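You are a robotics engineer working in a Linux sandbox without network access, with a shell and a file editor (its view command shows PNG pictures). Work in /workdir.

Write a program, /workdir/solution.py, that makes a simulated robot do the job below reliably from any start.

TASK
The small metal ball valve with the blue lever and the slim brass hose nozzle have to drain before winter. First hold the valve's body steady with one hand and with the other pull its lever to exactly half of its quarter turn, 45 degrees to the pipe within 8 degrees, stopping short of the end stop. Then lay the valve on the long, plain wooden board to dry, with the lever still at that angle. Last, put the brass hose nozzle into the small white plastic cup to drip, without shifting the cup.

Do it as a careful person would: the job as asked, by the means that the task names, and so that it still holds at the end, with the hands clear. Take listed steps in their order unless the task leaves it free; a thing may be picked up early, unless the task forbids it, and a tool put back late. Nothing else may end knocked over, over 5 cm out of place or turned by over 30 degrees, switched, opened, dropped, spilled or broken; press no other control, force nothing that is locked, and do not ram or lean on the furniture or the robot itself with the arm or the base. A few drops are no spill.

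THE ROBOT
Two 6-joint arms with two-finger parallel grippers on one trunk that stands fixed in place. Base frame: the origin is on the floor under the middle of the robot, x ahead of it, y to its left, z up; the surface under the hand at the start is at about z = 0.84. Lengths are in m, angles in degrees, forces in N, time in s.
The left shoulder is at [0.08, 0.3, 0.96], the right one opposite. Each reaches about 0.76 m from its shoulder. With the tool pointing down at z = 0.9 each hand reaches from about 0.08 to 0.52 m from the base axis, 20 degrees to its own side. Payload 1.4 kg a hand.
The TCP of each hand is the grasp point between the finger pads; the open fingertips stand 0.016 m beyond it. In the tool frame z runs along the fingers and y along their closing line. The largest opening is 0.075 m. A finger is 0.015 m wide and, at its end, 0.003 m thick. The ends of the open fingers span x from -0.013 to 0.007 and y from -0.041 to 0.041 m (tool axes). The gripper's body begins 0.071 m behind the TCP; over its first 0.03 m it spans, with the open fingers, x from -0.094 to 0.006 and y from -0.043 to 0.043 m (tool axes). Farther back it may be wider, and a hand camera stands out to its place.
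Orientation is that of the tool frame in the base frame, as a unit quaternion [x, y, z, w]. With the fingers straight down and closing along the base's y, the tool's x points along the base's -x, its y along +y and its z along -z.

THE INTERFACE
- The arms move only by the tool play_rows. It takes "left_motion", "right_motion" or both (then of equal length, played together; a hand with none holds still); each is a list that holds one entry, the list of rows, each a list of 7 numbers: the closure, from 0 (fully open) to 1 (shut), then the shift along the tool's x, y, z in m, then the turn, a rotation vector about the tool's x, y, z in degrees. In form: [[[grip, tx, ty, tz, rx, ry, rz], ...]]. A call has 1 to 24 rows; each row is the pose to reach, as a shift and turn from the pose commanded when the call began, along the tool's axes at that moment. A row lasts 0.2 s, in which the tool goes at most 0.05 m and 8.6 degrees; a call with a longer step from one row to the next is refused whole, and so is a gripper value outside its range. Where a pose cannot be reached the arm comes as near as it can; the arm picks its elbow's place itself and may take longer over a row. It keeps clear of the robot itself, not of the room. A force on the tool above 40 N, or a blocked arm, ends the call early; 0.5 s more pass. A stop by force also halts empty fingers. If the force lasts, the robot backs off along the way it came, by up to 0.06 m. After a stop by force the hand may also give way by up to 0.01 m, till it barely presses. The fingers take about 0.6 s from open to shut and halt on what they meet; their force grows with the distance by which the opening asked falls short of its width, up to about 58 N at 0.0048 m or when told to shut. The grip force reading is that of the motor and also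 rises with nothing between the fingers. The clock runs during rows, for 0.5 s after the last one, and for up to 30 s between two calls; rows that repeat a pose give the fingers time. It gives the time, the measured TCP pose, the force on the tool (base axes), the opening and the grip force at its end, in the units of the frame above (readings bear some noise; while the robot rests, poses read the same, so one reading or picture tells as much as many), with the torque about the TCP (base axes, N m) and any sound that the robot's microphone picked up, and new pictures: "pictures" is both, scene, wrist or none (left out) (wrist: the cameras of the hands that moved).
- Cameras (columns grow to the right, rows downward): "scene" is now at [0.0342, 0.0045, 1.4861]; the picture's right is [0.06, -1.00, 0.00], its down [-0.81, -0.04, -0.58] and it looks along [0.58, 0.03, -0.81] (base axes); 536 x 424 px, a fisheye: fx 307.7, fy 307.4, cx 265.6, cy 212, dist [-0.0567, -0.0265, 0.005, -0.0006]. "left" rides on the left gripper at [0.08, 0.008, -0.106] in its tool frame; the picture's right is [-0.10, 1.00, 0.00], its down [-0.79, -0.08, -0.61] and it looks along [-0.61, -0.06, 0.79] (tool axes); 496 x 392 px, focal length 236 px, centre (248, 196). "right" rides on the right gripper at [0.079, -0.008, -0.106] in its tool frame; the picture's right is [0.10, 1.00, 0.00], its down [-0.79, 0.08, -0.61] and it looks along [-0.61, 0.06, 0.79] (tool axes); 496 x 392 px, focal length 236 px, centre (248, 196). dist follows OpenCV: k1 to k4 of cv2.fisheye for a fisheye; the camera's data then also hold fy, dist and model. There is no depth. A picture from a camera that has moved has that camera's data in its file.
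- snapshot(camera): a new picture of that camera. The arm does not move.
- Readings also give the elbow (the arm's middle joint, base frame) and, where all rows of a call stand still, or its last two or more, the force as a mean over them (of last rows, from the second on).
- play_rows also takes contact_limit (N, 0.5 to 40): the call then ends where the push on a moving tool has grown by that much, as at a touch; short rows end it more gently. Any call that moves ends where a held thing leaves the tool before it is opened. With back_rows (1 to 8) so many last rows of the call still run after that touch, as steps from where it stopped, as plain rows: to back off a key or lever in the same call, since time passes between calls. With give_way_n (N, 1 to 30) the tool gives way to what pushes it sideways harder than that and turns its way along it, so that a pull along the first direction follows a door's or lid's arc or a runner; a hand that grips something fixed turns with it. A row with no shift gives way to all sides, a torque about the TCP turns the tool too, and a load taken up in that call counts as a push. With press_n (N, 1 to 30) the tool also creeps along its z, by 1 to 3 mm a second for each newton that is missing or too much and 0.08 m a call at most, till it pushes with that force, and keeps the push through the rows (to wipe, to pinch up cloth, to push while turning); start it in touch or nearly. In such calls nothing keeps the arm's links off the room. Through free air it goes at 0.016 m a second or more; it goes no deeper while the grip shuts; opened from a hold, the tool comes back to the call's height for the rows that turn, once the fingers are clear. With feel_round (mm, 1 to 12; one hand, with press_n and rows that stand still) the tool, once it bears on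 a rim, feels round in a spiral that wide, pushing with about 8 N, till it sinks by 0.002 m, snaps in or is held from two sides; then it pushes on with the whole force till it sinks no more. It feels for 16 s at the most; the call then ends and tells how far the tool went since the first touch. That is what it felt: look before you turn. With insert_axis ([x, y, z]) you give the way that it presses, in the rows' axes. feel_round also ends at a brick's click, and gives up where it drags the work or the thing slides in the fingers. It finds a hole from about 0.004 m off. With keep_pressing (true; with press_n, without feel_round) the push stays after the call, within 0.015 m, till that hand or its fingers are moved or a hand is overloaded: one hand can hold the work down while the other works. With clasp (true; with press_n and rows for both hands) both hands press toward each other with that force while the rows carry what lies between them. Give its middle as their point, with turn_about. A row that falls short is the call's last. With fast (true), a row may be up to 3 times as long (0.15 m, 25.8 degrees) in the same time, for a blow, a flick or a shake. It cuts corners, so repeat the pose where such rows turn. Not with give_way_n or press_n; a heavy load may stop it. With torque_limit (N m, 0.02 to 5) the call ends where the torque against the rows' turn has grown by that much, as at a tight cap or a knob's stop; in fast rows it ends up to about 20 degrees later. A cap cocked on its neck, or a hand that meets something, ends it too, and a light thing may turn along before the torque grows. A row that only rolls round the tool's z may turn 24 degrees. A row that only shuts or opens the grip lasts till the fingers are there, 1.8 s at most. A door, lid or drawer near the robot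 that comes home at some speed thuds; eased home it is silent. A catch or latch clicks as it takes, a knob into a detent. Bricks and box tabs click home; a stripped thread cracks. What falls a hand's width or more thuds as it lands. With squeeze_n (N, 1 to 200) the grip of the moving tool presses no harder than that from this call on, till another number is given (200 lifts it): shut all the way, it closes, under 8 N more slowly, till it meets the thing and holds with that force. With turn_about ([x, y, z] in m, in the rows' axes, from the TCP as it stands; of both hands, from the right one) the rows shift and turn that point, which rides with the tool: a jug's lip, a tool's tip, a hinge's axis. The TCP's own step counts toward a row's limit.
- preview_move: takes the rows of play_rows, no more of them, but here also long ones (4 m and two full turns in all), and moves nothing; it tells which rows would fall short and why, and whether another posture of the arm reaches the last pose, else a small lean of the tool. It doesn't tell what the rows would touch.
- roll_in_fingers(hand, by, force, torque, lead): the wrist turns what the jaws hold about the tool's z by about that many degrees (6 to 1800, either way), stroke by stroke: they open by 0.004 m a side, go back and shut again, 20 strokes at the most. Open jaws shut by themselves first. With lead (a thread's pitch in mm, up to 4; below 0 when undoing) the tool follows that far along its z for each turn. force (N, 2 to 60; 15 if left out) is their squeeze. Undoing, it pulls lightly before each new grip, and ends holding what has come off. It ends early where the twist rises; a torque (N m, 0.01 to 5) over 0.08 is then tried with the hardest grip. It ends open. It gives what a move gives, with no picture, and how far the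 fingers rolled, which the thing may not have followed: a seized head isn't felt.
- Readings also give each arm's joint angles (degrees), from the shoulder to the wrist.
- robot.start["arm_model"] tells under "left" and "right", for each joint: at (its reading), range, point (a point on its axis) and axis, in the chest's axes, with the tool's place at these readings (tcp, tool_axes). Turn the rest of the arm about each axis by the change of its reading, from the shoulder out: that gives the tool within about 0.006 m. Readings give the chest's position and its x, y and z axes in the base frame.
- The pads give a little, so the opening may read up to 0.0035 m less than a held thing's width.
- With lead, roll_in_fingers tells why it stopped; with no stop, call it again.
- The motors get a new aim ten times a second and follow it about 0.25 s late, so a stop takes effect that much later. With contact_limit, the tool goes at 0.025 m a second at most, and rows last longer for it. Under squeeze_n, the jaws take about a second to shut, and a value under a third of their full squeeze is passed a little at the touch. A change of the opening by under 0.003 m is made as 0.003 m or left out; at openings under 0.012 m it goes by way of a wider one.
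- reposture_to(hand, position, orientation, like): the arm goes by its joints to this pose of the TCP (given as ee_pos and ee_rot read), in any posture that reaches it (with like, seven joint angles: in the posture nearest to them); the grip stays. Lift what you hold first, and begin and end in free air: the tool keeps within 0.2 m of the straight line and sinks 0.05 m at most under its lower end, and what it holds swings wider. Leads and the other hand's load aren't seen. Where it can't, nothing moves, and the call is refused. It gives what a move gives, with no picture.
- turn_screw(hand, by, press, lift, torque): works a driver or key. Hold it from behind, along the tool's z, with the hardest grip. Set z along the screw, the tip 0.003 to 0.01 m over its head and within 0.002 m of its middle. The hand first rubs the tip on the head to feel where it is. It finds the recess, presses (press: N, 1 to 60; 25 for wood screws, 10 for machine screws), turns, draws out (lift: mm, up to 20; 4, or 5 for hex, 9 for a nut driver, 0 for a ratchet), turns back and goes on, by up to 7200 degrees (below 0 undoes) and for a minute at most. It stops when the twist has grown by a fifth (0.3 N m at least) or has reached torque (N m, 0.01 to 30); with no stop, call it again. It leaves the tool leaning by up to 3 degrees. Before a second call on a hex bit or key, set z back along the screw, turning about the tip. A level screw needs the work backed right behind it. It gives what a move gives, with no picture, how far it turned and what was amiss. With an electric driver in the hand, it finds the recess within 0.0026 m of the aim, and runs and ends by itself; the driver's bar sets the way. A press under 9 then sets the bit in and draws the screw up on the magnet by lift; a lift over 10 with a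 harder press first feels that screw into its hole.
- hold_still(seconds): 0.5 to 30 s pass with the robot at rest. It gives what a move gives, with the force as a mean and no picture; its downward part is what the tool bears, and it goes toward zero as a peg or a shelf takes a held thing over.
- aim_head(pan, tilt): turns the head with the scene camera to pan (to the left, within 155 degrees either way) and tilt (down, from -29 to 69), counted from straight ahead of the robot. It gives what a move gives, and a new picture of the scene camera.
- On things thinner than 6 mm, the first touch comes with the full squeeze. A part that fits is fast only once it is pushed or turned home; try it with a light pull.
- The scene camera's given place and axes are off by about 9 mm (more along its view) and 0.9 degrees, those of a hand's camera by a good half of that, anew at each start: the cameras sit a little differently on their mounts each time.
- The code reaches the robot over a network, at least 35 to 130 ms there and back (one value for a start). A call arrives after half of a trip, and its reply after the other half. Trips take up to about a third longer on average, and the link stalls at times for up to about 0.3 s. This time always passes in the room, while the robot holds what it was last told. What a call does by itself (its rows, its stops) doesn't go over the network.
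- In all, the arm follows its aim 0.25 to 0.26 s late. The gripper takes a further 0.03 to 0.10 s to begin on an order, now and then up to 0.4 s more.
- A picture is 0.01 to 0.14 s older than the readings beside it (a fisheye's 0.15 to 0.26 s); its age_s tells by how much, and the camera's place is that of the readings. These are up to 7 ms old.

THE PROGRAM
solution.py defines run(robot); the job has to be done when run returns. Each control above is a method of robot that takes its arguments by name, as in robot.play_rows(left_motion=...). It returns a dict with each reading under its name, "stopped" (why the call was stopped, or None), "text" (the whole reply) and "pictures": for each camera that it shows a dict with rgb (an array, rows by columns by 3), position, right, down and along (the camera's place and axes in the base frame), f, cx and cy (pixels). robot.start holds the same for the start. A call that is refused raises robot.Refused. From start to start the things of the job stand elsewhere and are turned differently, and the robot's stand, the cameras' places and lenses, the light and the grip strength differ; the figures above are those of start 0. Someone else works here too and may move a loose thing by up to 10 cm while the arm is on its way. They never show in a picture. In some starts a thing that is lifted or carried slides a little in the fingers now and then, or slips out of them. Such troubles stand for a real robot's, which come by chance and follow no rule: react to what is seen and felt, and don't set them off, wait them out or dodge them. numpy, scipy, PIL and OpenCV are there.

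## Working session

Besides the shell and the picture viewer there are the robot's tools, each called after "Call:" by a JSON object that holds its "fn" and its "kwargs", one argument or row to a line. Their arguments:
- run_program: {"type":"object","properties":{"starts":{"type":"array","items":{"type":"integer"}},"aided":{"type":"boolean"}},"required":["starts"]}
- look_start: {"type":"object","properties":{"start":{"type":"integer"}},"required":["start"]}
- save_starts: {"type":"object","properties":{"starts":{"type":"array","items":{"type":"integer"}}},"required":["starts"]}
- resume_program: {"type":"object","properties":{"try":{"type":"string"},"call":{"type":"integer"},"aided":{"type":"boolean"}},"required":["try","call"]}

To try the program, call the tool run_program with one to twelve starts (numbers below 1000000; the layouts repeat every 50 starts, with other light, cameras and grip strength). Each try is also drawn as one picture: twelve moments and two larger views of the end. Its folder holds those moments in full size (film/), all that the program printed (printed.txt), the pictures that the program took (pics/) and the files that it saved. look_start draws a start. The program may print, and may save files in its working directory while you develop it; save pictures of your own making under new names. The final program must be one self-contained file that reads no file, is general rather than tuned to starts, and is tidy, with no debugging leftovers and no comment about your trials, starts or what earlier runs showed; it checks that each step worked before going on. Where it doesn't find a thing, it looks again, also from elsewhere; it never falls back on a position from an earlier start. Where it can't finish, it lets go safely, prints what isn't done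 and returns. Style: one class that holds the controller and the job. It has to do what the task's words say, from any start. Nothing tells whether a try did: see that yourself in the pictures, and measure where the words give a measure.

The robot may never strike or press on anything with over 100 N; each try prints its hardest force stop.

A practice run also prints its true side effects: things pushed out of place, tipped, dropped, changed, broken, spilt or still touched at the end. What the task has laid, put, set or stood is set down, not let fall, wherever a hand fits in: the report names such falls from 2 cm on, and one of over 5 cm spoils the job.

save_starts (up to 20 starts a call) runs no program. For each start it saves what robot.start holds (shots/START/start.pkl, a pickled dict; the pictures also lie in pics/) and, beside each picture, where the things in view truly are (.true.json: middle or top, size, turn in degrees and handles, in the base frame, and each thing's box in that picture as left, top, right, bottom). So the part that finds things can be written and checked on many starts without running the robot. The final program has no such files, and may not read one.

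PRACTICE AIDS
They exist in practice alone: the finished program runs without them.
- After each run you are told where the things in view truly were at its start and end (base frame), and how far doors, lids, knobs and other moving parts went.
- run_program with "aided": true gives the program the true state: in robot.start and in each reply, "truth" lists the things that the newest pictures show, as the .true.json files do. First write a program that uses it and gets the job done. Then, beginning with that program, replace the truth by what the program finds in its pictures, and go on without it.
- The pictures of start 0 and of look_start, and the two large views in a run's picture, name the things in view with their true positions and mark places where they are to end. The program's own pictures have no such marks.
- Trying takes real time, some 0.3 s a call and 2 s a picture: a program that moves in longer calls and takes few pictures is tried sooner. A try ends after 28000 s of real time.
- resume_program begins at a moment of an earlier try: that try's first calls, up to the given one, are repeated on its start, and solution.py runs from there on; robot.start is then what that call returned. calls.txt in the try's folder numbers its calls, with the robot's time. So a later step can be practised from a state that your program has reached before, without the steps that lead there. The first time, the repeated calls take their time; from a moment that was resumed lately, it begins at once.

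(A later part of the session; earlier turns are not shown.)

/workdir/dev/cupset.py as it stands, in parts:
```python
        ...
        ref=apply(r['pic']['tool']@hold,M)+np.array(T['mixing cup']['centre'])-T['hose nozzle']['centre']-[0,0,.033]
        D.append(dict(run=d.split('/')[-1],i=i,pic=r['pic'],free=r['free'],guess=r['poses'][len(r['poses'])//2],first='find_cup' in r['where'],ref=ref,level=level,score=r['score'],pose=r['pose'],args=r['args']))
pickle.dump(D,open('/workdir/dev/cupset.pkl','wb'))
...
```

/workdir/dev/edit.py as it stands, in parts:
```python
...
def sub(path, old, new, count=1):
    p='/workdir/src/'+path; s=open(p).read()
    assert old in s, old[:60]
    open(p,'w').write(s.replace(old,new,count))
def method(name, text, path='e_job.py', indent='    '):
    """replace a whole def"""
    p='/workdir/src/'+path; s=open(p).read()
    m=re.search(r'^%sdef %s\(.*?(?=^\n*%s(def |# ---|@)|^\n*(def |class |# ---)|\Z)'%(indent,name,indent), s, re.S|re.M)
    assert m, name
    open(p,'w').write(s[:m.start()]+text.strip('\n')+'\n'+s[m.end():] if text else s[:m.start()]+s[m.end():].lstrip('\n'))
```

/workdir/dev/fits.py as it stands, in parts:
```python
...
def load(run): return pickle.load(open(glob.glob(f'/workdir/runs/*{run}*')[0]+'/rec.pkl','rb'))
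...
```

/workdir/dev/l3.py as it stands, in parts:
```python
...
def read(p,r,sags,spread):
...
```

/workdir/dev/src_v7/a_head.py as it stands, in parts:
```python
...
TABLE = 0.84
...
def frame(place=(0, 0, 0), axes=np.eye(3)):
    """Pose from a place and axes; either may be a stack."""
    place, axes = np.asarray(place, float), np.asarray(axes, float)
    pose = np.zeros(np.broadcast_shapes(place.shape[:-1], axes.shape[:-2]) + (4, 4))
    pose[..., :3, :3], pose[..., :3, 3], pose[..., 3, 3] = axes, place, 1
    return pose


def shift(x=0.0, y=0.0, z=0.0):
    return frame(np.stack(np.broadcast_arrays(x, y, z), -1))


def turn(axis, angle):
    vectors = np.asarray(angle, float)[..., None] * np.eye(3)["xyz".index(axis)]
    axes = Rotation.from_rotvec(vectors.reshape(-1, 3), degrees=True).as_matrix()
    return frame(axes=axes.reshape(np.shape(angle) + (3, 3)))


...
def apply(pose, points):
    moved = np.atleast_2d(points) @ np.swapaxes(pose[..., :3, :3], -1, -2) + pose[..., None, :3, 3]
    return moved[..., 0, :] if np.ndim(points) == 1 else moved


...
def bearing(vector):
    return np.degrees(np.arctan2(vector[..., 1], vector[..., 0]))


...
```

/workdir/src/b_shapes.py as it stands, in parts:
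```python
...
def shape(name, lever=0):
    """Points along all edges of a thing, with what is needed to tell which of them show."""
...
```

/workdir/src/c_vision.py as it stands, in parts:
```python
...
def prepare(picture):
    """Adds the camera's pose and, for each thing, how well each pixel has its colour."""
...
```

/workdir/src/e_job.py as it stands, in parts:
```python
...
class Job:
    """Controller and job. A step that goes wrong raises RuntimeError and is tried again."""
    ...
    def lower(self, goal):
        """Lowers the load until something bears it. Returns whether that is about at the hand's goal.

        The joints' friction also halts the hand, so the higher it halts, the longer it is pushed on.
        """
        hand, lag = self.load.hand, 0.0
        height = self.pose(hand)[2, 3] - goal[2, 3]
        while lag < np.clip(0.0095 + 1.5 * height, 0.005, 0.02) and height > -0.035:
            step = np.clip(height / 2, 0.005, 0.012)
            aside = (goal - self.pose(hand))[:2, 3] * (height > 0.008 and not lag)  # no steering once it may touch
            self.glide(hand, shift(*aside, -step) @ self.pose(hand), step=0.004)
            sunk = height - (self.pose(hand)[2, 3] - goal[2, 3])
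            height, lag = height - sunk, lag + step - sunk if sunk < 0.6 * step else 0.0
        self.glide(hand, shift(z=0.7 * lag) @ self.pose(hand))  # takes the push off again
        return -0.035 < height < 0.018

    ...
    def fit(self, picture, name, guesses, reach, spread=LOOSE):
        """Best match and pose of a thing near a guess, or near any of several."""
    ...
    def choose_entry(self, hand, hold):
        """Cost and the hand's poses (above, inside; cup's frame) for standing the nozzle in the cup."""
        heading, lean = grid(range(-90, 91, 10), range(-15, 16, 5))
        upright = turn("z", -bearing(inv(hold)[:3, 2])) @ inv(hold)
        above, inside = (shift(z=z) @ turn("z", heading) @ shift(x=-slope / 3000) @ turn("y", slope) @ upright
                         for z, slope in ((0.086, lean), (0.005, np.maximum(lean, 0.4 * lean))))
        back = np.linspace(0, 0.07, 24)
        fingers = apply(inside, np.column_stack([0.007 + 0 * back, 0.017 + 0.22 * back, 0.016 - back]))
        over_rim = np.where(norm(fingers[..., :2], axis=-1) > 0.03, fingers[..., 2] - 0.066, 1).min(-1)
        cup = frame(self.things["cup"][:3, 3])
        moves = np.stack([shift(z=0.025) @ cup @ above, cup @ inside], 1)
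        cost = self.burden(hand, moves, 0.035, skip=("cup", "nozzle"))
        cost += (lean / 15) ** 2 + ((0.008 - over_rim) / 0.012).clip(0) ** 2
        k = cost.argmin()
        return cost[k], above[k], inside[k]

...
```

```bash
cd /workdir && sed -n '17,60p' runs/042_start155/log.txt | grep -v head_error | cut -c1-135
```

```text
    fit2 nozzle 0.54 [633 144 840|0 0 0] d [-37, 224, 0]
    fit3 cup 0.74 [545 225 841|0 0 0] d [35, -15, 1]
  board[419 202 840|95 0 0] valve[467 -27 840|-112 0 0] nozzle[633 144 840|0 0 0] cup[545 225 840|0 0 0]
  > pick valve t=14 #12
    choose_grasp <valve right c3.00 o75 - [31 0 21|0 40 180]>
    travel r [435 -107 952|-112 40 -180] miss [-3, -1, 5] clear 65 #13 F [-2, -1, -1]
    fit4 valve 0.62 [452 -29 824|-112 -4 -1] d [-13, 0, -16]
    = find [452 -29 824|-112 -4 -1]
    choose_grasp <valve right c3.00 o75 - [31 0 21|0 40 180]>
    > take <valve right c3.00 o75 - [31 0 21|0 40 180]> [452 -29 824|-112 -4 -1] t=26 #14
      travel r [432 -83 903|-112 36 179] miss [0, 2, 2] clear 20 #15 F [-1, -1, 2]
      fit5 valve 0.62 [455 -28 825|-111 -5 -1] d [3, 1, 2]
      settle r [440 -69 870|-112 35 179] miss [0, 1, 0] clear 12 #17 F [1, -1, 3]
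      fit6 valve 0.62 [456 -26 826|-111 -5 -1] d [2, 2, 1]
      settle r [446 -53 850|-112 35 178] miss [2, 2, -1] clear -7 #20 F [-4, -3, -1]
      fit7 valve 0.51 [458 -24 829|-111 -3 -1] d [1, 1, 3]
      settle r [448 -52 851|-112 37 178] miss [0, 0, -2] clear -7 #21 F [-4, -3, -1]
         TRUE ball valve ([0.456, -0.019, 0.862], -112.0, 0)
      grip r 0.0259 10.0
      grip r 0.0257 51.7
         TRUE ball valve ([0.447, -0.025, 0.887], -112.0, 4)
      fit8 valve 0.38 [448 -29 856|-110 -5 -4] d [1, 2, 12]
      hold [32 0 19|0 38 -178] 0.0257
  = choose_spot [425 -150 840|120 0 0]
  ~ STOP stopped in row 12 (right hand): the force on the tool passed its limit at 40 N (the readings are from after the stop); the com
     TRUE ball valve ([0.442, -0.069, 0.856], -141.0, 101)
     TRUE ball valve lever 0.8
  ! drain_valve/travel: RuntimeError('the valve slipped')
> recover t=47 #26
     TRUE ball valve ([0.443, -0.071, 0.856], -141.0, 106)
  ! recover/travel: RuntimeError('the valve slipped')
> recover t=51 #28
  grip r 0.04 0.1
  travel r [330 -360 1030|180 10 180] miss [5, -1, 0] clear 172 #32 F [4, -1, 2]
> drain_valve t=60 #32
  > survey board valve nozzle cup t=60 #32
    fit9 board 0.75 [411 207 841|95 0 0] d [-19, -33, 1]
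    fit10 board 0.75 [411 207 841|95 0 0] d [0, 0, 1]
    fit11 valve 0.18 [554 -217 840|117 0 0] d [-36, 23, 0]
    fit12 valve 0.49 [432 -59 862|-140 0 -105] d [13, 8, 0]
```

```bash
cd /workdir && python3 - <<'EOF'
import sys; sys.path.insert(0,'dev')
from edit import *
sub('e_job.py','np.clip(0.0095 + 1.5 * height, 0.005, 0.02)','np.clip(0.0095 + 1.5 * height, 0.002, 0.02)')
sub('e_job.py','''        upright = turn("z", -bearing(inv(hold)[:3, 2])) @ inv(hold)
''','''        upright = turn("z", -bearing(inv(hold)[:3, 2])) @ inv(hold)
        upright[0, 3] -= 0.6 * np.clip(upright[0, 3], 0, 0.01)  # fingers that reach far past it need room, too
''')
EOF
dev/build.sh dev/dbg.py
```

```text
(no output)
```

Call:
{"fn": "run_program", "kwargs": {
  "starts": [160,161,162,164,165,166,167,168,169,170,171,172],
  "aided": true
}}

```text
start 160: the program ran to its end; ended at 237 s after 149 calls; force stops 0; side effects: none; picture: runs/043_start160/film.png
truly, at the start (base frame, m): ball valve middle [0.528, -0.04, 0.862], turned 81.0 degrees; ball valve lever middle [0.53, -0.025, 0.888], turned to 0.0 degrees (shut 90.0, open 0.0); oak shelf board middle [0.453, 0.141, 0.85], turned -71.0 degrees; hose nozzle middle [0.702, 0.117, 0.882], turned -81.0 degrees; mixing cup middle [0.621, 0.075, 0.873], turned -77.0 degrees; chore list middle [0.585, -0.23, 0.84], its own corners [[0.634, -0.156, 0.84], [0.524, -0.165, 0.84], [0.536, -0.305, 0.84], [0.646, -0.295, 0.84]], 100% lying open; trailer hubcap middle [0.49, -0.5, 0.853], turned -90.0 degrees; wheel cloth middle [0.727, -0.397, 0.843], its own corners [[0.796, -0.472, 0.844], [0.799, -0.333, 0.843], [0.661, -0.325, 0.845], [0.658, -0.464, 0.843]], 100% lying open; tin of paste wax middle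 [0.78, -0.21, 0.853], turned 90.0 degrees; waxing brush middle [0.77, 0.116, 0.882], turned 90.0 degrees
truly, at the end (base frame, m): ball valve middle [0.466, 0.141, 0.882], turned 61.0 degrees; ball valve lever middle [0.48, 0.145, 0.908], turned to 43.5 degrees (shut 90.0, open 0.0); oak shelf board middle [0.453, 0.141, 0.85], turned -71.0 degrees; hose nozzle middle [0.627, 0.082, 0.887], turned -122.0 degrees; mixing cup middle [0.62, 0.076, 0.873], turned -77.0 degrees; trailer hubcap middle [0.49, -0.5, 0.853], turned -90.0 degrees; chore list middle [0.585, -0.23, 0.84], its own corners [[0.634, -0.156, 0.84], [0.524, -0.165, 0.84], [0.536, -0.305, 0.84], [0.646, -0.295, 0.84]], 100% lying open; wheel cloth middle [0.727, -0.397, 0.843], its own corners [[0.796, -0.472, 0.844], [0.799, -0.333, 0.843], [0.661, -0.325, 0.845], [0.658, -0.464, 0.843]], 100% lying open
truly, parts that move: ball valve lever turns from 90 (shut) to 0 (open) degrees: 0 at the start, 0 to 43.5 on the way, 43.5 at the end
Done.

start 161: the program ran to its end; ended at 180 s after 118 calls; force stops 0; side effects: none; picture: runs/043_start161/film.png
truly, at the start (base frame, m): ball valve middle [0.532, -0.087, 0.862], turned 101.0 degrees; ball valve lever middle [0.529, -0.072, 0.888], turned to 0.0 degrees (shut 90.0, open 0.0); oak shelf board middle [0.37, 0.074, 0.85], turned -86.0 degrees; hose nozzle middle [0.633, 0.078, 0.882], turned 52.0 degrees; mixing cup middle [0.527, 0.153, 0.873], turned 117.0 degrees; chore list middle [0.535, -0.33, 0.84], its own corners [[0.584, -0.256, 0.84], [0.474, -0.265, 0.84], [0.486, -0.405, 0.84], [0.596, -0.395, 0.84]], 100% lying open; trailer hubcap middle [0.44, -0.6, 0.853], turned -90.0 degrees; tin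 of paste wax middle [0.73, -0.31, 0.853], turned 90.0 degrees; wheel cloth middle [0.677, -0.497, 0.843], its own corners [[0.746, -0.572, 0.844], [0.749, -0.433, 0.843], [0.611, -0.425, 0.845], [0.608, -0.564, 0.843]], 100% lying open; sanding block middle [0.74, -0.15, 0.855], turned 90.0 degrees; waxing brush middle [0.72, 0.111, 0.882], turned 90.0 degrees
truly, at the end (base frame, m): ball valve middle [0.374, 0.088, 0.882], turned 91.0 degrees; ball valve lever middle [0.384, 0.098, 0.908], turned to 45.4 degrees (shut 90.0, open 0.0); oak shelf board middle [0.37, 0.074, 0.85], turned -86.0 degrees; hose nozzle middle [0.532, 0.153, 0.887], turned -21.0 degrees; mixing cup middle [0.527, 0.153, 0.873], turned 117.0 degrees; chore list middle [0.535, -0.33, 0.84], its own corners [[0.584, -0.256, 0.84], [0.474, -0.265, 0.84], [0.486, -0.405, 0.84], [0.596, -0.395, 0.84]], 100% lying open; trailer hubcap middle [0.44, -0.6, 0.853], turned -90.0 degrees; wheel cloth middle [0.677, -0.497, 0.843], its own corners [[0.746, -0.572, 0.844], [0.749, -0.433, 0.843], [0.611, -0.425, 0.845], [0.608, -0.564, 0.843]], 100% lying open; tin of paste wax middle [0.73, -0.31, 0.853], turned 90.0 degrees
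truly, parts that move: ball valve lever turns from 90 (shut) to 0 (open) degrees: 0 at the start, 0 to 45.4 on the way, 45.4 at the end
Done.

start 162: the program ran to its end; ended at 247 s after 164 calls; force stops 0; side effects: none; picture: runs/043_start162/film.png
truly, at the start (base frame, m): ball valve middle [0.587, -0.053, 0.862], turned -49.0 degrees; ball valve lever middle [0.597, -0.064, 0.888], turned to 0.0 degrees (shut 90.0, open 0.0); oak shelf board middle [0.458, 0.151, 0.85], turned 97.0 degrees; hose nozzle middle [0.637, 0.022, 0.882], turned 42.0 degrees; mixing cup middle [0.628, 0.172, 0.873], turned 96.0 degrees; chore list middle [0.585, -0.28, 0.84], its own corners [[0.634, -0.206, 0.84], [0.524, -0.215, 0.84], [0.536, -0.355, 0.84], [0.646, -0.345, 0.84]], 100% lying open; trailer hubcap middle [0.49, -0.55, 0.853], turned -90.0 degrees; wheel cloth middle [0.727, -0.447, 0.843], its own corners [[0.796, -0.522, 0.844], [0.799, -0.383, 0.843], [0.661, -0.375, 0.845], [0.658, -0.514, 0.843]], 100% lying open; tin of paste wax middle [0.78, -0.26, 0.853], turned 90.0 degrees; waxing brush middle [0.77, 0.147, 0.882], turned 90.0 degrees; sanding block middle [0.79, -0.1, 0.855], turned 90.0 degrees
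truly, at the end (base frame, m): ball valve middle [0.462, 0.149, 0.882], turned 93.0 degrees; ball valve lever middle [0.472, 0.16, 0.908], turned to 45.9 degrees (shut 90.0, open 0.0); oak shelf board middle [0.458, 0.151, 0.85], turned 97.0 degrees; hose nozzle middle [0.63, 0.174, 0.887], turned 14.0 degrees; mixing cup middle [0.629, 0.172, 0.873], turned 96.0 degrees; trailer hubcap middle [0.49, -0.55, 0.853], turned -90.0 degrees; chore list middle [0.585, -0.28, 0.84], its own corners [[0.634, -0.206, 0.84], [0.524, -0.215, 0.84], [0.536, -0.355, 0.84], [0.646, -0.345, 0.84]], 100% lying open; wheel cloth middle [0.727, -0.447, 0.843], its own corners [[0.796, -0.522, 0.844], [0.799, -0.383, 0.843], [0.661, -0.375, 0.845], [0.658, -0.514, 0.843]], 100% lying open
truly, parts that move: ball valve lever turns from 90 (shut) to 0 (open) degrees: 0 at the start, 0 to 45.9 on the way, 45.9 at the end
Done.

start 164: the program ran to its end; ended at 198 s after 132 calls; force stops 0; side effects: none; picture: runs/043_start164/film.png
truly, at the start (base frame, m): ball valve middle [0.594, -0.086, 0.862], turned 120.0 degrees; ball valve lever middle [0.587, -0.073, 0.888], turned to 0.0 degrees (shut 90.0, open 0.0); oak shelf board middle [0.498, 0.093, 0.85], turned -178.0 degrees; hose nozzle middle [0.622, 0.004, 0.882], turned 17.0 degrees; mixing cup middle [0.568, 0.202, 0.873], turned 9.0 degrees; chore list middle [0.585, -0.28, 0.84], its own corners [[0.634, -0.206, 0.84], [0.524, -0.215, 0.84], [0.536, -0.355, 0.84], [0.646, -0.345, 0.84]], 100% lying open; trailer hubcap middle [0.49, -0.55, 0.853], turned -90.0 degrees; wheel cloth middle [0.727, -0.447, 0.843], its own corners [[0.796, -0.522, 0.844], [0.799, -0.383, 0.843], [0.661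, -0.375, 0.845], [0.658, -0.514, 0.843]], 100% lying open; tin of paste wax middle [0.78, -0.26, 0.853], turned 90.0 degrees; waxing brush middle [0.77, 0.142, 0.882], turned 90.0 degrees; sanding block middle [0.79, -0.1, 0.855], turned 90.0 degrees
truly, at the end (base frame, m): ball valve middle [0.497, 0.094, 0.882], turned 4.0 degrees; ball valve lever middle [0.508, 0.084, 0.908], turned to 45.7 degrees (shut 90.0, open 0.0); oak shelf board middle [0.498, 0.093, 0.85], turned -178.0 degrees; hose nozzle middle [0.574, 0.206, 0.887], turned -45.0 degrees; mixing cup middle [0.568, 0.202, 0.873], turned 9.0 degrees; trailer hubcap middle [0.49, -0.55, 0.853], turned -90.0 degrees; chore list middle [0.585, -0.28, 0.84], its own corners [[0.634, -0.206, 0.84], [0.524, -0.215, 0.84], [0.536, -0.355, 0.84], [0.646, -0.345, 0.84]], 100% lying open
truly, parts that move: ball valve lever turns from 90 (shut) to 0 (open) degrees: 0 at the start, 0 to 45.7 on the way, 45.7 at the end; spray bottle trigger turns from 0 (shut) to 20 (open) degrees: -0 at the start, -0 to -0 on the way, -0 at the end
Done.

start 165: the program ran to its end; ended at 336 s after 208 calls; force stops 0; side effects: none; picture: runs/043_start165/film.png
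truly, at the start (base frame, m): ball valve middle [0.521, -0.153, 0.862], turned -142.0 degrees; ball valve lever middle [0.509, -0.162, 0.888], turned to 0.0 degrees (shut 90.0, open 0.0); oak shelf board middle [0.434, 0.108, 0.85], turned -72.0 degrees; hose nozzle middle [0.57, 0.051, 0.882], turned 71.0 degrees; mixing cup middle [0.58, 0.125, 0.873], turned -90.0 degrees; chore list middle [0.535, -0.28, 0.84], its own corners [[0.584, -0.206, 0.84], [0.474, -0.215, 0.84], [0.486, -0.355, 0.84], [0.596, -0.345, 0.84]], 100% lying open; trailer hubcap middle [0.44, -0.55, 0.853], turned -90.0 degrees; wheel cloth middle [0.677, -0.447, 0.843], its own corners [[0.746, -0.522, 0.844], [0.749, -0.383, 0.843], [0.611, -0.375, 0.845], [0.608, -0.514, 0.843]], 100% lying open; tin of paste wax middle [0.73, -0.26, 0.853], turned 90.0 degrees; sanding block middle [0.74, -0.1, 0.855], turned 90.0 degrees; waxing brush middle [0.72, 0.056, 0.882], turned 90.0 degrees
truly, at the end (base frame, m): ball valve middle [0.435, 0.114, 0.882], turned 94.0 degrees; ball valve lever middle [0.444, 0.126, 0.908], turned to 44.8 degrees (shut 90.0, open 0.0); oak shelf board middle [0.434, 0.108, 0.85], turned -72.0 degrees; hose nozzle middle [0.582, 0.129, 0.886], turned 44.0 degrees; mixing cup middle [0.58, 0.125, 0.873], turned -90.0 degrees; trailer hubcap middle [0.44, -0.55, 0.853], turned -90.0 degrees; chore list middle [0.535, -0.28, 0.84], its own corners [[0.584, -0.206, 0.84], [0.474, -0.215, 0.84], [0.486, -0.355, 0.84], [0.596, -0.345, 0.84]], 100% lying open; wheel cloth middle [0.677, -0.447, 0.843], its own corners [[0.746, -0.522, 0.844], [0.749, -0.383, 0.843], [0.611, -0.375, 0.845], [0.608, -0.514, 0.843]], 100% lying open; tin of paste wax middle [0.73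, -0.26, 0.853], turned 90.0 degrees
truly, parts that move: ball valve lever turns from 90 (shut) to 0 (open) degrees: 0 at the start, 0 to 44.8 on the way, 44.8 at the end; spray bottle trigger turns from 0 (shut) to 20 (open) degrees: -0 at the start, -0 to -0 on the way, -0 at the end
Done.

start 166: the program ran to its end; ended at 233 s after 156 calls; force stops 0; side effects: none; picture: runs/043_start166/film.png
truly, at the start (base frame, m): ball valve middle [0.584, -0.123, 0.862], turned 177.0 degrees; ball valve lever middle [0.569, -0.122, 0.888], turned to 0.0 degrees (shut 90.0, open 0.0); oak shelf board middle [0.46, 0.033, 0.85], turned -90.0 degrees; hose nozzle middle [0.644, 0.0, 0.882], turned -67.0 degrees; mixing cup middle [0.601, 0.095, 0.873], turned -61.0 degrees; chore list middle [0.585, -0.28, 0.84], its own corners [[0.634, -0.206, 0.84], [0.524, -0.215, 0.84], [0.536, -0.355, 0.84], [0.646, -0.345, 0.84]], 100% lying open; trailer hubcap middle [0.49, -0.55, 0.853], turned -90.0 degrees; tin of paste wax middle [0.78, -0.26, 0.853], turned 90.0 degrees; sanding block middle [0.79, -0.1, 0.855], turned 90.0 degrees; waxing brush middle [0.77, 0.06, 0.882], turned 90.0 degrees
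truly, at the end (base frame, m): ball valve middle [0.46, 0.046, 0.882], turned 91.0 degrees; ball valve lever middle [0.471, 0.057, 0.908], turned to 46.3 degrees (shut 90.0, open 0.0); oak shelf board middle [0.46, 0.033, 0.85], turned -90.0 degrees; hose nozzle middle [0.612, 0.096, 0.887], turned -89.0 degrees; mixing cup middle [0.609, 0.093, 0.873], turned -63.0 degrees; trailer hubcap middle [0.49, -0.55, 0.853], turned -90.0 degrees; chore list middle [0.585, -0.28, 0.84], its own corners [[0.634, -0.206, 0.84], [0.524, -0.215, 0.84], [0.536, -0.355, 0.84], [0.646, -0.345, 0.84]], 100% lying open; wheel cloth middle [0.727, -0.447, 0.843], its own corners [[0.796, -0.522, 0.844], [0.799, -0.383, 0.843], [0.661, -0.375, 0.845], [0.658, -0.514, 0.843]], 100% lying open
truly, parts that move: ball valve lever turns from 90 (shut) to 0 (open) degrees: 0 at the start, 0 to 46.3 on the way, 46.3 at the end
Done.

start 167: the program ran to its end; ended at 169 s after 114 calls; force stops 0; side effects: none; picture: runs/043_start167/film.png
truly, at the start (base frame, m): ball valve middle [0.58, -0.082, 0.862], turned -53.0 degrees; ball valve lever middle [0.589, -0.094, 0.888], turned to 0.0 degrees (shut 90.0, open 0.0); oak shelf board middle [0.385, 0.046, 0.85], turned 78.0 degrees; hose nozzle middle [0.667, 0.04, 0.882], turned -49.0 degrees; mixing cup middle [0.578, 0.188, 0.873], turned -154.0 degrees; chore list middle [0.485, -0.28, 0.84], its own corners [[0.534, -0.206, 0.84], [0.424, -0.215, 0.84], [0.436, -0.355, 0.84], [0.546, -0.345, 0.84]], 100% lying open; trailer hubcap middle [0.39, -0.55, 0.853], turned -90.0 degrees; wheel cloth middle [0.627, -0.447, 0.843], its own corners [[0.696, -0.522, 0.844], [0.699, -0.383, 0.843],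 [0.561, -0.375, 0.845], [0.558, -0.514, 0.843]], 100% lying open; tin of paste wax middle [0.68, -0.26, 0.853], turned 90.0 degrees; sanding block middle [0.69, -0.1, 0.855], turned 90.0 degrees; waxing brush middle [0.753, 0.107, 0.882], turned 90.0 degrees; spray bottle middle [0.7, -0.6, 0.975], turned -70.0 degrees; spray bottle trigger middle [0.687, -0.566, 1.065], turned to -0.0 degrees (shut 0.0, open 20.0)
truly, at the end (base frame, m): ball valve middle [0.383, 0.05, 0.882], turned 77.0 degrees; ball valve lever middle [0.396, 0.058, 0.908], turned to 43.9 degrees (shut 90.0, open 0.0); oak shelf board middle [0.385, 0.046, 0.85], turned 77.0 degrees; hose nozzle middle [0.581, 0.195, 0.886], turned -88.0 degrees; mixing cup middle [0.578, 0.188, 0.873], turned -154.0 degrees; chore list middle [0.485, -0.28, 0.84], its own corners [[0.534, -0.206, 0.84], [0.424, -0.215, 0.84], [0.436, -0.355, 0.84], [0.546, -0.345, 0.84]], 100% lying open; trailer hubcap middle [0.39, -0.55, 0.853], turned -90.0 degrees; wheel cloth middle [0.627, -0.447, 0.843], its own corners [[0.696, -0.522, 0.844], [0.699, -0.383, 0.843], [0.561, -0.375, 0.845], [0.558, -0.514, 0.843]], 100% lying open; tin of paste wax middle [0.68, -0.26, 0.853], turned 90.0 degrees; spray bottle trigger middle [0.687, -0.566, 1.065], turned to -0.0 degrees (shut 0.0, open 20.0); spray bottle middle [0.7, -0.6, 0.975], turned -70.0 degrees
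truly, parts that move: ball valve lever turns from 90 (shut) to 0 (open) degrees: 0 at the start, 0 to 43.9 on the way, 43.9 at the end; spray bottle trigger turns from 0 (shut) to 20 (open) degrees: -0 at the start, -0 to -0 on the way, -0 at the end; second garage door section turns from -4 (shut) to 100 (open) degrees: 0 at the start, 0 to 0 on the way, 0 at the end
Done.

start 168: the program ran to its end; ended at 176 s after 121 calls; force stops 0; side effects: none; picture: runs/043_start168/film.png
truly, at the start (base frame, m): ball valve middle [0.613, -0.14, 0.862], turned 94.0 degrees; ball valve lever middle [0.612, -0.125, 0.888], turned to 0.0 degrees (shut 90.0, open 0.0); oak shelf board middle [0.479, -0.077, 0.85], turned -102.0 degrees; hose nozzle middle [0.693, 0.114, 0.882], turned -71.0 degrees; mixing cup middle [0.573, 0.118, 0.873], turned 37.0 degrees; chore list middle [0.535, -0.33, 0.84], its own corners [[0.584, -0.256, 0.84], [0.474, -0.265, 0.84], [0.486, -0.405, 0.84], [0.596, -0.395, 0.84]], 100% lying open; trailer hubcap middle [0.44, -0.6, 0.853], turned -90.0 degrees; tin of paste wax middle [0.73, -0.31, 0.853], turned 90.0 degrees; wheel cloth middle [0.677, -0.497, 0.843], its own corners [[0.746, -0.572, 0.844], [0.749, -0.433, 0.843], [0.611, -0.425, 0.845], [0.608, -0.564, 0.843]], 100% lying open; sanding block middle [0.74, -0.15, 0.855], turned 90.0 degrees; waxing brush middle [0.755, 0.057, 0.882], turned 90.0 degrees
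truly, at the end (base frame, m): ball valve middle [0.484, -0.074, 0.882], turned 79.0 degrees; ball valve lever middle [0.496, -0.066, 0.908], turned to 45.8 degrees (shut 90.0, open 0.0); oak shelf board middle [0.479, -0.077, 0.85], turned -102.0 degrees; hose nozzle middle [0.58, 0.122, 0.887], turned -92.0 degrees; mixing cup middle [0.573, 0.118, 0.873], turned 37.0 degrees; chore list middle [0.535, -0.33, 0.84], its own corners [[0.584, -0.256, 0.84], [0.474, -0.265, 0.84], [0.486, -0.405, 0.84], [0.596, -0.395, 0.84]], 100% lying open; trailer hubcap middle [0.44, -0.6, 0.853], turned -90.0 degrees; wheel cloth middle [0.677, -0.497, 0.843], its own corners [[0.746, -0.572, 0.844], [0.749, -0.433, 0.843], [0.611, -0.425, 0.845], [0.608, -0.564, 0.843]], 100% lying open; tin of paste wax middle [0.73, -0.31, 0.853], turned 90.0 degrees
truly, parts that move: ball valve lever turns from 90 (shut) to 0 (open) degrees: 0 at the start, 0 to 45.9 on the way, 45.8 at the end; spray bottle trigger turns from 0 (shut) to 20 (open) degrees: -0 at the start, -0 to -0 on the way, -0 at the end
Done.

start 169: the program ran to its end; ended at 195 s after 135 calls; force stops 0; side effects: none; picture: runs/043_start169/film.png
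truly, at the start (base frame, m): ball valve middle [0.5, -0.101, 0.862], turned -78.0 degrees; ball valve lever middle [0.503, -0.116, 0.888], turned to 0.0 degrees (shut 90.0, open 0.0); oak shelf board middle [0.464, 0.041, 0.85], turned -178.0 degrees; hose nozzle middle [0.566, -0.06, 0.882], turned -10.0 degrees; mixing cup middle [0.56, 0.14, 0.873], turned 90.0 degrees; chore list middle [0.535, -0.33, 0.84], its own corners [[0.584, -0.256, 0.84], [0.474, -0.265, 0.84], [0.486, -0.405, 0.84], [0.596, -0.395, 0.84]], 100% lying open; trailer hubcap middle [0.44, -0.6, 0.853], turned -90.0 degrees; tin of paste wax middle [0.73, -0.31, 0.853], turned 90.0 degrees; wheel cloth middle [0.677, -0.497, 0.843], its own corners [[0.746, -0.572, 0.844], [0.749, -0.433, 0.843], [0.611, -0.425, 0.845], [0.608, -0.564, 0.843]], 100% lying open; sanding block middle [0.74, -0.15, 0.855], turned 90.0 degrees; waxing brush middle [0.72, 0.087, 0.882], turned 90.0 degrees
truly, at the end (base frame, m): ball valve middle [0.471, 0.048, 0.882], turned 0.0 degrees; ball valve lever middle [0.481, 0.037, 0.908], turned to 47.9 degrees (shut 90.0, open 0.0); oak shelf board middle [0.464, 0.041, 0.85], turned -178.0 degrees; hose nozzle middle [0.563, 0.143, 0.886], turned -68.0 degrees; mixing cup middle [0.56, 0.14, 0.873], turned 90.0 degrees; chore list middle [0.535, -0.33, 0.84], its own corners [[0.584, -0.256, 0.84], [0.474, -0.265, 0.84], [0.486, -0.405, 0.84], [0.596, -0.395, 0.84]], 100% lying open; trailer hubcap middle [0.44, -0.6, 0.853], turned -90.0 degrees; wheel cloth middle [0.677, -0.497, 0.843], its own corners [[0.746, -0.572, 0.844], [0.749, -0.433, 0.843], [0.611, -0.425, 0.845], [0.608, -0.564, 0.843]], 100% lying open; tin of paste wax middle [0.73,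 -0.31, 0.853], turned 90.0 degrees
truly, parts that move: ball valve lever turns from 90 (shut) to 0 (open) degrees: 0 at the start, 0 to 47.9 on the way, 47.9 at the end
Done.

start 170: the program ran to its end; ended at 271 s after 177 calls; force stops 0; side effects: none; picture: runs/043_start170/film.png
truly, at the start (base frame, m): ball valve middle [0.513, -0.108, 0.862], turned 55.0 degrees; ball valve lever middle [0.522, -0.096, 0.888], turned to 0.0 degrees (shut 90.0, open 0.0); oak shelf board middle [0.471, 0.032, 0.85], turned -173.0 degrees; hose nozzle middle [0.664, -0.053, 0.882], turned -99.0 degrees; mixing cup middle [0.621, 0.173, 0.873], turned 57.0 degrees; chore list middle [0.585, -0.28, 0.84], its own corners [[0.634, -0.206, 0.84], [0.524, -0.215, 0.84], [0.536, -0.355, 0.84], [0.646, -0.345, 0.84]], 100% lying open; trailer hubcap middle [0.49, -0.55, 0.853], turned -90.0 degrees; wheel cloth middle [0.727, -0.447, 0.843], its own corners [[0.796, -0.522, 0.844], [0.799, -0.383, 0.843], [0.661, -0.375, 0.845], [0.658, -0.514, 0.843]], 100% lying open; tin of paste wax middle [0.78, -0.26, 0.853], turned 90.0 degrees; waxing brush middle [0.743, 0.107, 0.882], turned 90.0 degrees; sanding block middle [0.79, -0.1, 0.855], turned 90.0 degrees
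truly, at the end (base frame, m): ball valve middle [0.472, 0.045, 0.882], turned 2.0 degrees; ball valve lever middle [0.483, 0.035, 0.908], turned to 45.0 degrees (shut 90.0, open 0.0); oak shelf board middle [0.471, 0.032, 0.85], turned -173.0 degrees; hose nozzle middle [0.624, 0.178, 0.887], turned -150.0 degrees; mixing cup middle [0.622, 0.173, 0.873], turned 57.0 degrees; trailer hubcap middle [0.49, -0.55, 0.853], turned -90.0 degrees; chore list middle [0.585, -0.28, 0.84], its own corners [[0.634, -0.206, 0.84], [0.524, -0.215, 0.84], [0.536, -0.355, 0.84], [0.646, -0.345, 0.84]], 100% lying open
truly, parts that move: ball valve lever turns from 90 (shut) to 0 (open) degrees: 0 at the start, 0 to 45 on the way, 45 at the end
Done.

start 171: the program ran to its end; ended at 200 s after 125 calls; force stops 0; side effects: none; picture: runs/043_start171/film.png
truly, at the start (base frame, m): ball valve middle [0.567, 0.005, 0.862], turned -29.0 degrees; ball valve lever middle [0.58, -0.002, 0.888], turned to 0.0 degrees (shut 90.0, open 0.0); oak shelf board middle [0.417, 0.184, 0.85], turned 27.0 degrees; hose nozzle middle [0.636, 0.079, 0.882], turned -6.0 degrees; mixing cup middle [0.606, 0.226, 0.873], turned -143.0 degrees; chore list middle [0.535, -0.23, 0.84], its own corners [[0.584, -0.156, 0.84], [0.474, -0.165, 0.84], [0.486, -0.305, 0.84], [0.596, -0.295, 0.84]], 100% lying open; trailer hubcap middle [0.44, -0.5, 0.853], turned -90.0 degrees; wheel cloth middle [0.677, -0.397, 0.843], its own corners [[0.746, -0.472, 0.844], [0.749, -0.333, 0.843], [0.611, -0.325, 0.845], [0.608, -0.464, 0.843]], 100% lying open; tin of paste wax middle [0.73, -0.21, 0.853], turned 90.0 degrees; waxing brush middle [0.767, 0.157, 0.882], turned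 90.0 degrees; sanding block middle [0.74, -0.05, 0.855], turned 90.0 degrees; spray bottle middle [0.75, -0.55, 0.975], turned -70.0 degrees; spray bottle trigger middle [0.737, -0.516, 1.065], turned to -0.0 degrees (shut 0.0, open 20.0)
truly, at the end (base frame, m): ball valve middle [0.423, 0.186, 0.882], turned 28.0 degrees; ball valve lever middle [0.438, 0.182, 0.908], turned to 44.5 degrees (shut 90.0, open 0.0); oak shelf board middle [0.417, 0.184, 0.85], turned 27.0 degrees; hose nozzle middle [0.611, 0.226, 0.887], turned -26.0 degrees; mixing cup middle [0.606, 0.226, 0.873], turned -143.0 degrees; trailer hubcap middle [0.44, -0.5, 0.853], turned -90.0 degrees; chore list middle [0.535, -0.23, 0.84], its own corners [[0.584, -0.156, 0.84], [0.474, -0.165, 0.84], [0.486, -0.305, 0.84], [0.596, -0.295, 0.84]], 100% lying open; wheel cloth middle [0.677, -0.397, 0.843], its own corners [[0.746, -0.472, 0.844], [0.749, -0.333, 0.843], [0.611, -0.325, 0.845], [0.608, -0.464, 0.843]], 100% lying open; spray bottle trigger middle [0.737, -0.516, 1.065], turned to -0.0 degrees (shut 0.0, open 20.0)
truly, parts that move: ball valve lever turns from 90 (shut) to 0 (open) degrees: 0 at the start, 0 to 44.5 on the way, 44.5 at the end; spray bottle trigger turns from 0 (shut) to 20 (open) degrees: -0 at the start, -0 to -0 on the way, -0 at the end
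Done.

start 172: the program ran to its end; ended at 254 s after 159 calls; force stops 0; side effects: none; picture: runs/043_start172/film.png
truly, at the start (base frame, m): ball valve middle [0.645, -0.135, 0.862], turned -68.0 degrees; ball valve lever middle [0.651, -0.149, 0.888], turned to 0.0 degrees (shut 90.0, open 0.0); oak shelf board middle [0.494, 0.078, 0.85], turned 27.0 degrees; hose nozzle middle [0.617, -0.055, 0.882], turned -70.0 degrees; mixing cup middle [0.698, 0.0, 0.873], turned -149.0 degrees; chore list middle [0.585, -0.33, 0.84], its own corners [[0.634, -0.256, 0.84], [0.524, -0.265, 0.84], [0.536, -0.405, 0.84], [0.646, -0.395, 0.84]], 100% lying open; trailer hubcap middle [0.49, -0.6, 0.853], turned -90.0 degrees; tin of paste wax middle [0.78, -0.31, 0.853], turned 90.0 degrees; wheel cloth middle [0.727, -0.497, 0.843], its own corners [[0.796, -0.572, 0.844], [0.799, -0.433, 0.843], [0.661, -0.425, 0.845], [0.658, -0.564, 0.843]], 100% lying open; sanding block middle [0.79, -0.15, 0.855], turned 90.0 degrees
truly, at the end (base frame, m): ball valve middle [0.47, 0.061, 0.882], turned 28.0 degrees; ball valve lever middle [0.484, 0.057, 0.908], turned to 45.7 degrees (shut 90.0, open 0.0); oak shelf board middle [0.494, 0.078, 0.85], turned 27.0 degrees; hose nozzle middle [0.697, -0.004, 0.886], turned -38.0 degrees; mixing cup middle [0.698, 0.0, 0.873], turned -149.0 degrees; chore list middle [0.585, -0.33, 0.84], its own corners [[0.634, -0.256, 0.84], [0.524, -0.265, 0.84], [0.536, -0.405, 0.84], [0.646, -0.395, 0.84]], 100% lying open; trailer hubcap middle [0.49, -0.6, 0.853], turned -90.0 degrees
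truly, parts that move: ball valve lever turns from 90 (shut) to 0 (open) degrees: 0 at the start, 0 to 45.7 on the way, 45.7 at the end
Done.
```

```bash
cd /workdir && python3 dev/sum.py 043_start160 043_start162 043_start165 043_start166 043_start169 043_start170 043_start172 | cut -c1-480; python3 dev/entrystat.py 043; sed -n '/> confirm_cup/,/> nozzle_in_cup/p' runs/043_start166/log.txt | cut -c1-110
```

```text
043_start160 Done. cup 1
   take:v,r,c0.00,o75,D h[-32 0 18|38 w26] L0/0.0 L44/43.5 h[-32 -1 19|40 w26] rel(z0.884 t7) take:n,l,c0.91,o75,D h[-1 0 54|57 w20] h[-1 0 56|56 w19] rel(z0.888 t5)
043_start162 Done. cup 1
   take:v,r,c1.71,o75,D 
   !31 pick/take: the valve is not where it was
   take:v,l,c3.79,o75,- h[-36 0 18|36 w26] h[-37 0 18|36 w26] rel(z0.863 t3) take:v,r,c0.00,o75,D h[-33 0 21|57 w26] L1/0.0 L46/45.9 h[-34 -1 21|57 w26] rel(z0.888 t12) take:n,l,c0.09,o75,D h[1 0 59|49 w18] h[1 0 59|50 w18] rel(z0.889 t6)
043_start165 Done. cup 0
   take:v,r,c3.00,o75,- ~~ STOP stopped in row 7 (rig 
   !43 pick/take: the valve slipped
   rel(z0.863 t2) take:v,r,c3.00,o75,- h[33 0 17|36 w26] h[33 1 18|42 w26] rel(z0.863 t4) take:v,r,c0.17,o75,D 
   !133 pick/take: the valve is not where it was
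   take:v,r,c0.15,o75,D h[-26 0 18|32 w26] L2/0.0 L42/44.8 h[-26 0 18|33 w26] rel(z0.883 t4) take:n,r,c0.56,o75,D 
   !276 pick/take: the nozzle slipped
   rel(z0.884 t5) take:n,r,c0.71,o75,D h[1 1 63|54 w17] h[1 0 63|56 w17] rel(z0.888 t6)
043_start166 Done. cup 8
   take:v,r,c3.02,o75,- h[34 0 22|36 w26] h[34 0 21|35 w26] rel(z0.864 t9) take:v,r,c0.35,o75,D h[-32 0 22|31 w26] L0/0.0 L44/46.3 h[-28 0 20|34 w26] rel(z0.885 t11) take:n,l,c1.04,o75,D h[1 -1 61|54 w17] h[0 0 61|57 w17] rel(z0.888 t8)
043_start169 Done. cup 0
   take:v,r,c2.65,o75,D h[-32 0 21|40 w26] L0/0.0 L41/42.7 L48/47.9 h[-33 0 22|40 w26] rel(z0.883 t4) take:n,l,c0.13,o75,D h[1 -1 62|48 w17] h[2 0 61|51 w17] rel(z0.888 t7)
043_start170 Done. cup 1
   take:v,r,c0.00,o75,D h[-35 -1 20|56 w26] L0/0.0 L44/45.0 h[-33 -1 19|46 w26] rel(z0.885 t10) take:n,r,c3.06,o75,- h[1 1 60|56 w18] h[1 1 60|54 w18] rel(z0.884 t5) take:n,l,c0.02,o75,D ~~ STOP stopped in row 7 (lef 
   !229 pick/take: the nozzle slipped
   take:n,l,c0.25,o75,D h[3 -1 70|53 w15] h[3 0 70|53 w15] rel(z0.887 t1)
043_start172 Done. cup 0
   NUDGE take:v,r,c3.28,o75,- h[29 1 19|43 w26] h[31 0 19|42 w26] rel(z0.863 t3) take:v,r,c0.32,o75,D h[-32 0 19|27 w26] L0/0.0 L44/45.7 h[-32 -1 19|27 w26] rel(z0.883 t2) take:n,r,c1.09,o75,D h[0 0 65|58 w16] h[1 1 65|57 w16] rel(z0.888 t4)
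start166 hd-51 tilt 52 hold 0 61 lean 9 top [5, 9] half [5, 8] end [8, 9] z1 cup [3, 2] [7, 5]
12 heading frame [-4.5  3.  -3.   2.5 -0.5  4. ] [4.5 3.1 3.6 2.7 3.7 2.8] base [0. 4. 1. 4. 4. 3.]
    > confirm_cup t=209 #135
         TRUE hose nozzle ([0.611, 0.097, 0.979], -88.0, 8)
      fit40 cup 0.66 [605 87 840|0 0 0] d [15, 7, 0]
      fit41 cup 0.68 [605 87 841|-42 0 0] d [0, 0, 1]
       TRUE hose nozzle ([0.613, 0.096, 0.925], -88.0, 9)
       TRUE hose nozzle ([0.61, 0.096, 0.921], -88.0, 9)
       TRUE hose nozzle ([0.609, 0.097, 0.924], -89.0, 9)
       TRUE hose nozzle ([0.612, 0.096, 0.937], -88.0, 9)
       TRUE hose nozzle ([0.61, 0.096, 0.93], -88.0, 9)
    settle l [612 89 964|129 52 180] miss [0, 0, 0] clear -4 #141 F [8, -1, -1]
    > lower [612 89 927|129 52 180] t=214 #141
      . [612.1, 89.0, 951.4]
         TRUE hose nozzle ([0.61, 0.096, 0.918], -89.0, 9)
      . [612.1, 88.3, 941.9]
         TRUE hose nozzle ([0.61, 0.096, 0.908], -89.0, 9)
      . [612.3, 88.7, 935.5]
         TRUE hose nozzle ([0.61, 0.096, 0.902], -89.0, 9)
      . [613.1, 88.7, 933.5]
         TRUE hose nozzle ([0.611, 0.096, 0.9], -89.0, 8)
      . [613.7, 88.9, 930.0]
         TRUE hose nozzle ([0.612, 0.096, 0.896], -89.0, 8)
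      . [614.0, 88.8, 927.9]
         TRUE hose nozzle ([0.612, 0.096, 0.895], -88.0, 8)
         TRUE mixing cup ([0.603, 0.095, 0.873], -61.0, 0)
      . [613.3, 90.0, 921.8]
         TRUE hose nozzle ([0.611, 0.096, 0.889], -89.0, 8)
         TRUE mixing cup ([0.604, 0.095, 0.873], -61.0, 0)
      . [613.8, 88.5, 920.9]
         TRUE hose nozzle ([0.613, 0.095, 0.888], -89.0, 8)
         TRUE mixing cup ([0.604, 0.094, 0.873], -62.0, 0)
      . [613.7, 88.4, 921.4]
    = lower True
       TRUE hose nozzle ([0.611, 0.096, 0.887], -89.0, 0)
       TRUE mixing cup ([0.608, 0.094, 0.873], -62.0, 0)
    grip l 0.0219 0.0
       TRUE hose nozzle ([0.612, 0.096, 0.887], -89.0, 0)
       TRUE mixing cup ([0.609, 0.093, 0.873], -63.0, 0)
    grip l 0.0259 0.1
  > nozzle_in_cup t=228 #153
```

```bash
cd /workdir && sed -i "s/score=r\['score'\],pose/noz=r['pic']['tool']@hold,tilt=T['hose nozzle']['tilt'],score=r['score'],pose/" dev/cupset.py && python3 dev/cupset.py >/dev/null && cat > dev/cupvar3.py <<'EOF'
import os; os.environ['OMP_NUM_THREADS']='1'; os.environ['OPENBLAS_NUM_THREADS']='1'
import sys,glob,pickle
exec(''.join(open('/workdir/src/'+f).read() for f in ('a_head.py','b_shapes.py','c_vision.py','d_arm.py','e_job.py')))
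from multiprocessing import Pool
D=[d for d in pickle.load(open('/workdir/dev/cupset.pkl','rb')) if norm(d['ref']-d['guess'][:3,3])<.06]
PAIRS=[(a,b) for a,b in zip(D,D[1:]) if a['first'] and not b['first'] and a['run']==b['run'] and b['i']-a['i']<=2 and b['score']>.3]
job=Job.__new__(Job); job.lever=0
def P(d):
    p=prepare(d['pic']); p.update(pose=d['pic']['pose'],free=d['free'].astype(np.float32)); return p
top=lambda T: frame(apply(T,[0,0,.06]))@shift(z=-.06)
def one(ab):
    a,b=ab; pa,pb=P(a),P(b); out=[]
    for sp in (3,6):
        s1,T1=job.fit(pa,'cup',frame([*a['guess'][:2,3],TABLE+a['level']]),.06,(.01,.01,.004,sp,sp,1))
        s2,T2=job.fit(pb,'cup',top(T1),.015,(.01,.01,.004,sp,sp,1)); out.append((s1,T1,s2,T2))
    return out
if __name__=='__main__':
    with Pool(2) as Q: O=Q.map(one,PAIRS)
    pickle.dump((PAIRS,O),open('/workdir/dev/cup3.pkl','wb'))
    M=shape('nozzle')['middle']; print(len(O))
    for k in (0,1):
      for g1,g2 in ((0,0),(0,.5),(0,1),(.5,0),(1,0),(.3,.3),(.5,.5),(.3,.7)):
        E=[];Tl=[]
        for (a,b),o in zip(PAIRS,O):
            s1,T1,s2,T2=o[k]; rv=g1*np.cross(T1[:3,2],[0,0,1])+g2*np.cross(T2[:3,2],[0,0,1]); R=Rotation.from_rotvec(rv).as_matrix()
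            n=apply(b['noz'],M); E.append(R@(apply(T2,[0,0,.06])-n)-(b['ref']+[0,0,.06]-n))
            Tl.append(np.degrees(np.arccos((R@b['noz'][:3,2])[2]))-b['tilt'])
        E=np.array(E)*1000; print('prior',(3,6)[k],'gain',g1,g2,'xy',np.percentile(np.hypot(*E[:,:2].T),[50,75,90,97]).round(1),'mean',E.mean(0).round(1),'tilt err %.1f +- %.1f'%(np.mean(Tl),np.std(Tl)))
EOF
time python3 dev/cupvar3.py
```

```text
51
prior 3 gain 0 0 xy [3.8 5.4 7.1 9.2] mean [-0.2  0.3  2.1] tilt err -2.1 +- 3.0
prior 3 gain 0 0.5 xy [2.5 3.3 4.2 7.9] mean [-0.7  0.8  1.6] tilt err -1.2 +- 2.5
prior 3 gain 0 1 xy [ 2.   3.   3.9 10.3] mean [-1.3  1.2  1.3] tilt err -0.0 +- 2.4
prior 3 gain 0.5 0 xy [2.4 3.4 4.8 7.9] mean [-0.7  0.8  1.7] tilt err -1.3 +- 2.6
prior 3 gain 1 0 xy [1.9 2.5 3.8 9.6] mean [-1.2  1.3  1.3] tilt err -0.3 +- 2.4
prior 3 gain 0.3 0.3 xy [2.2 2.8 4.  8. ] mean [-0.8  0.9  1.6] tilt err -1.1 +- 2.5
prior 3 gain 0.5 0.5 xy [ 2.   2.8  3.9 10. ] mean [-1.2  1.3  1.3] tilt err -0.2 +- 2.4
prior 3 gain 0.3 0.7 xy [ 2.   2.8  4.  10.1] mean [-1.2  1.2  1.3] tilt err -0.1 +- 2.4
prior 6 gain 0 0 xy [ 3.8  5.8  7.4 31.3] mean [ 1.1 -1.4  2.3] tilt err -2.1 +- 3.0
prior 6 gain 0 0.5 xy [ 2.5  3.4  5.3 32.8] mean [ 0.6 -0.9  1.8] tilt err -1.2 +- 2.5
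prior 6 gain 0 1 xy [ 2.   3.2  5.2 34.4] mean [ 0.1 -0.5  1.4] tilt err 0.0 +- 2.4
prior 6 gain 0.5 0 xy [ 2.4  3.7  5.  36.2] mean [ 1.1 -0.8  2.2] tilt err -1.2 +- 2.8
prior 6 gain 1 0 xy [ 1.9  2.7  4.4 40.9] mean [ 1.1 -0.2  2.3] tilt err 0.2 +- 3.3
prior 6 gain 0.3 0.3 xy [ 2.2  3.1  4.9 35.1] mean [ 0.8 -0.7  2. ] tilt err -1.0 +- 2.7
prior 6 gain 0.5 0.5 xy [ 2.   2.9  4.2 37.8] mean [ 0.6 -0.3  1.8] tilt err -0.1 +- 2.8
prior 6 gain 0.3 0.7 xy [ 2.1  2.9  4.4 36.5] mean [ 0.4 -0.4  1.6] tilt err -0.1 +- 2.7
real	0m9.830s
user	0m16.782s
sys	0m0.382s
```

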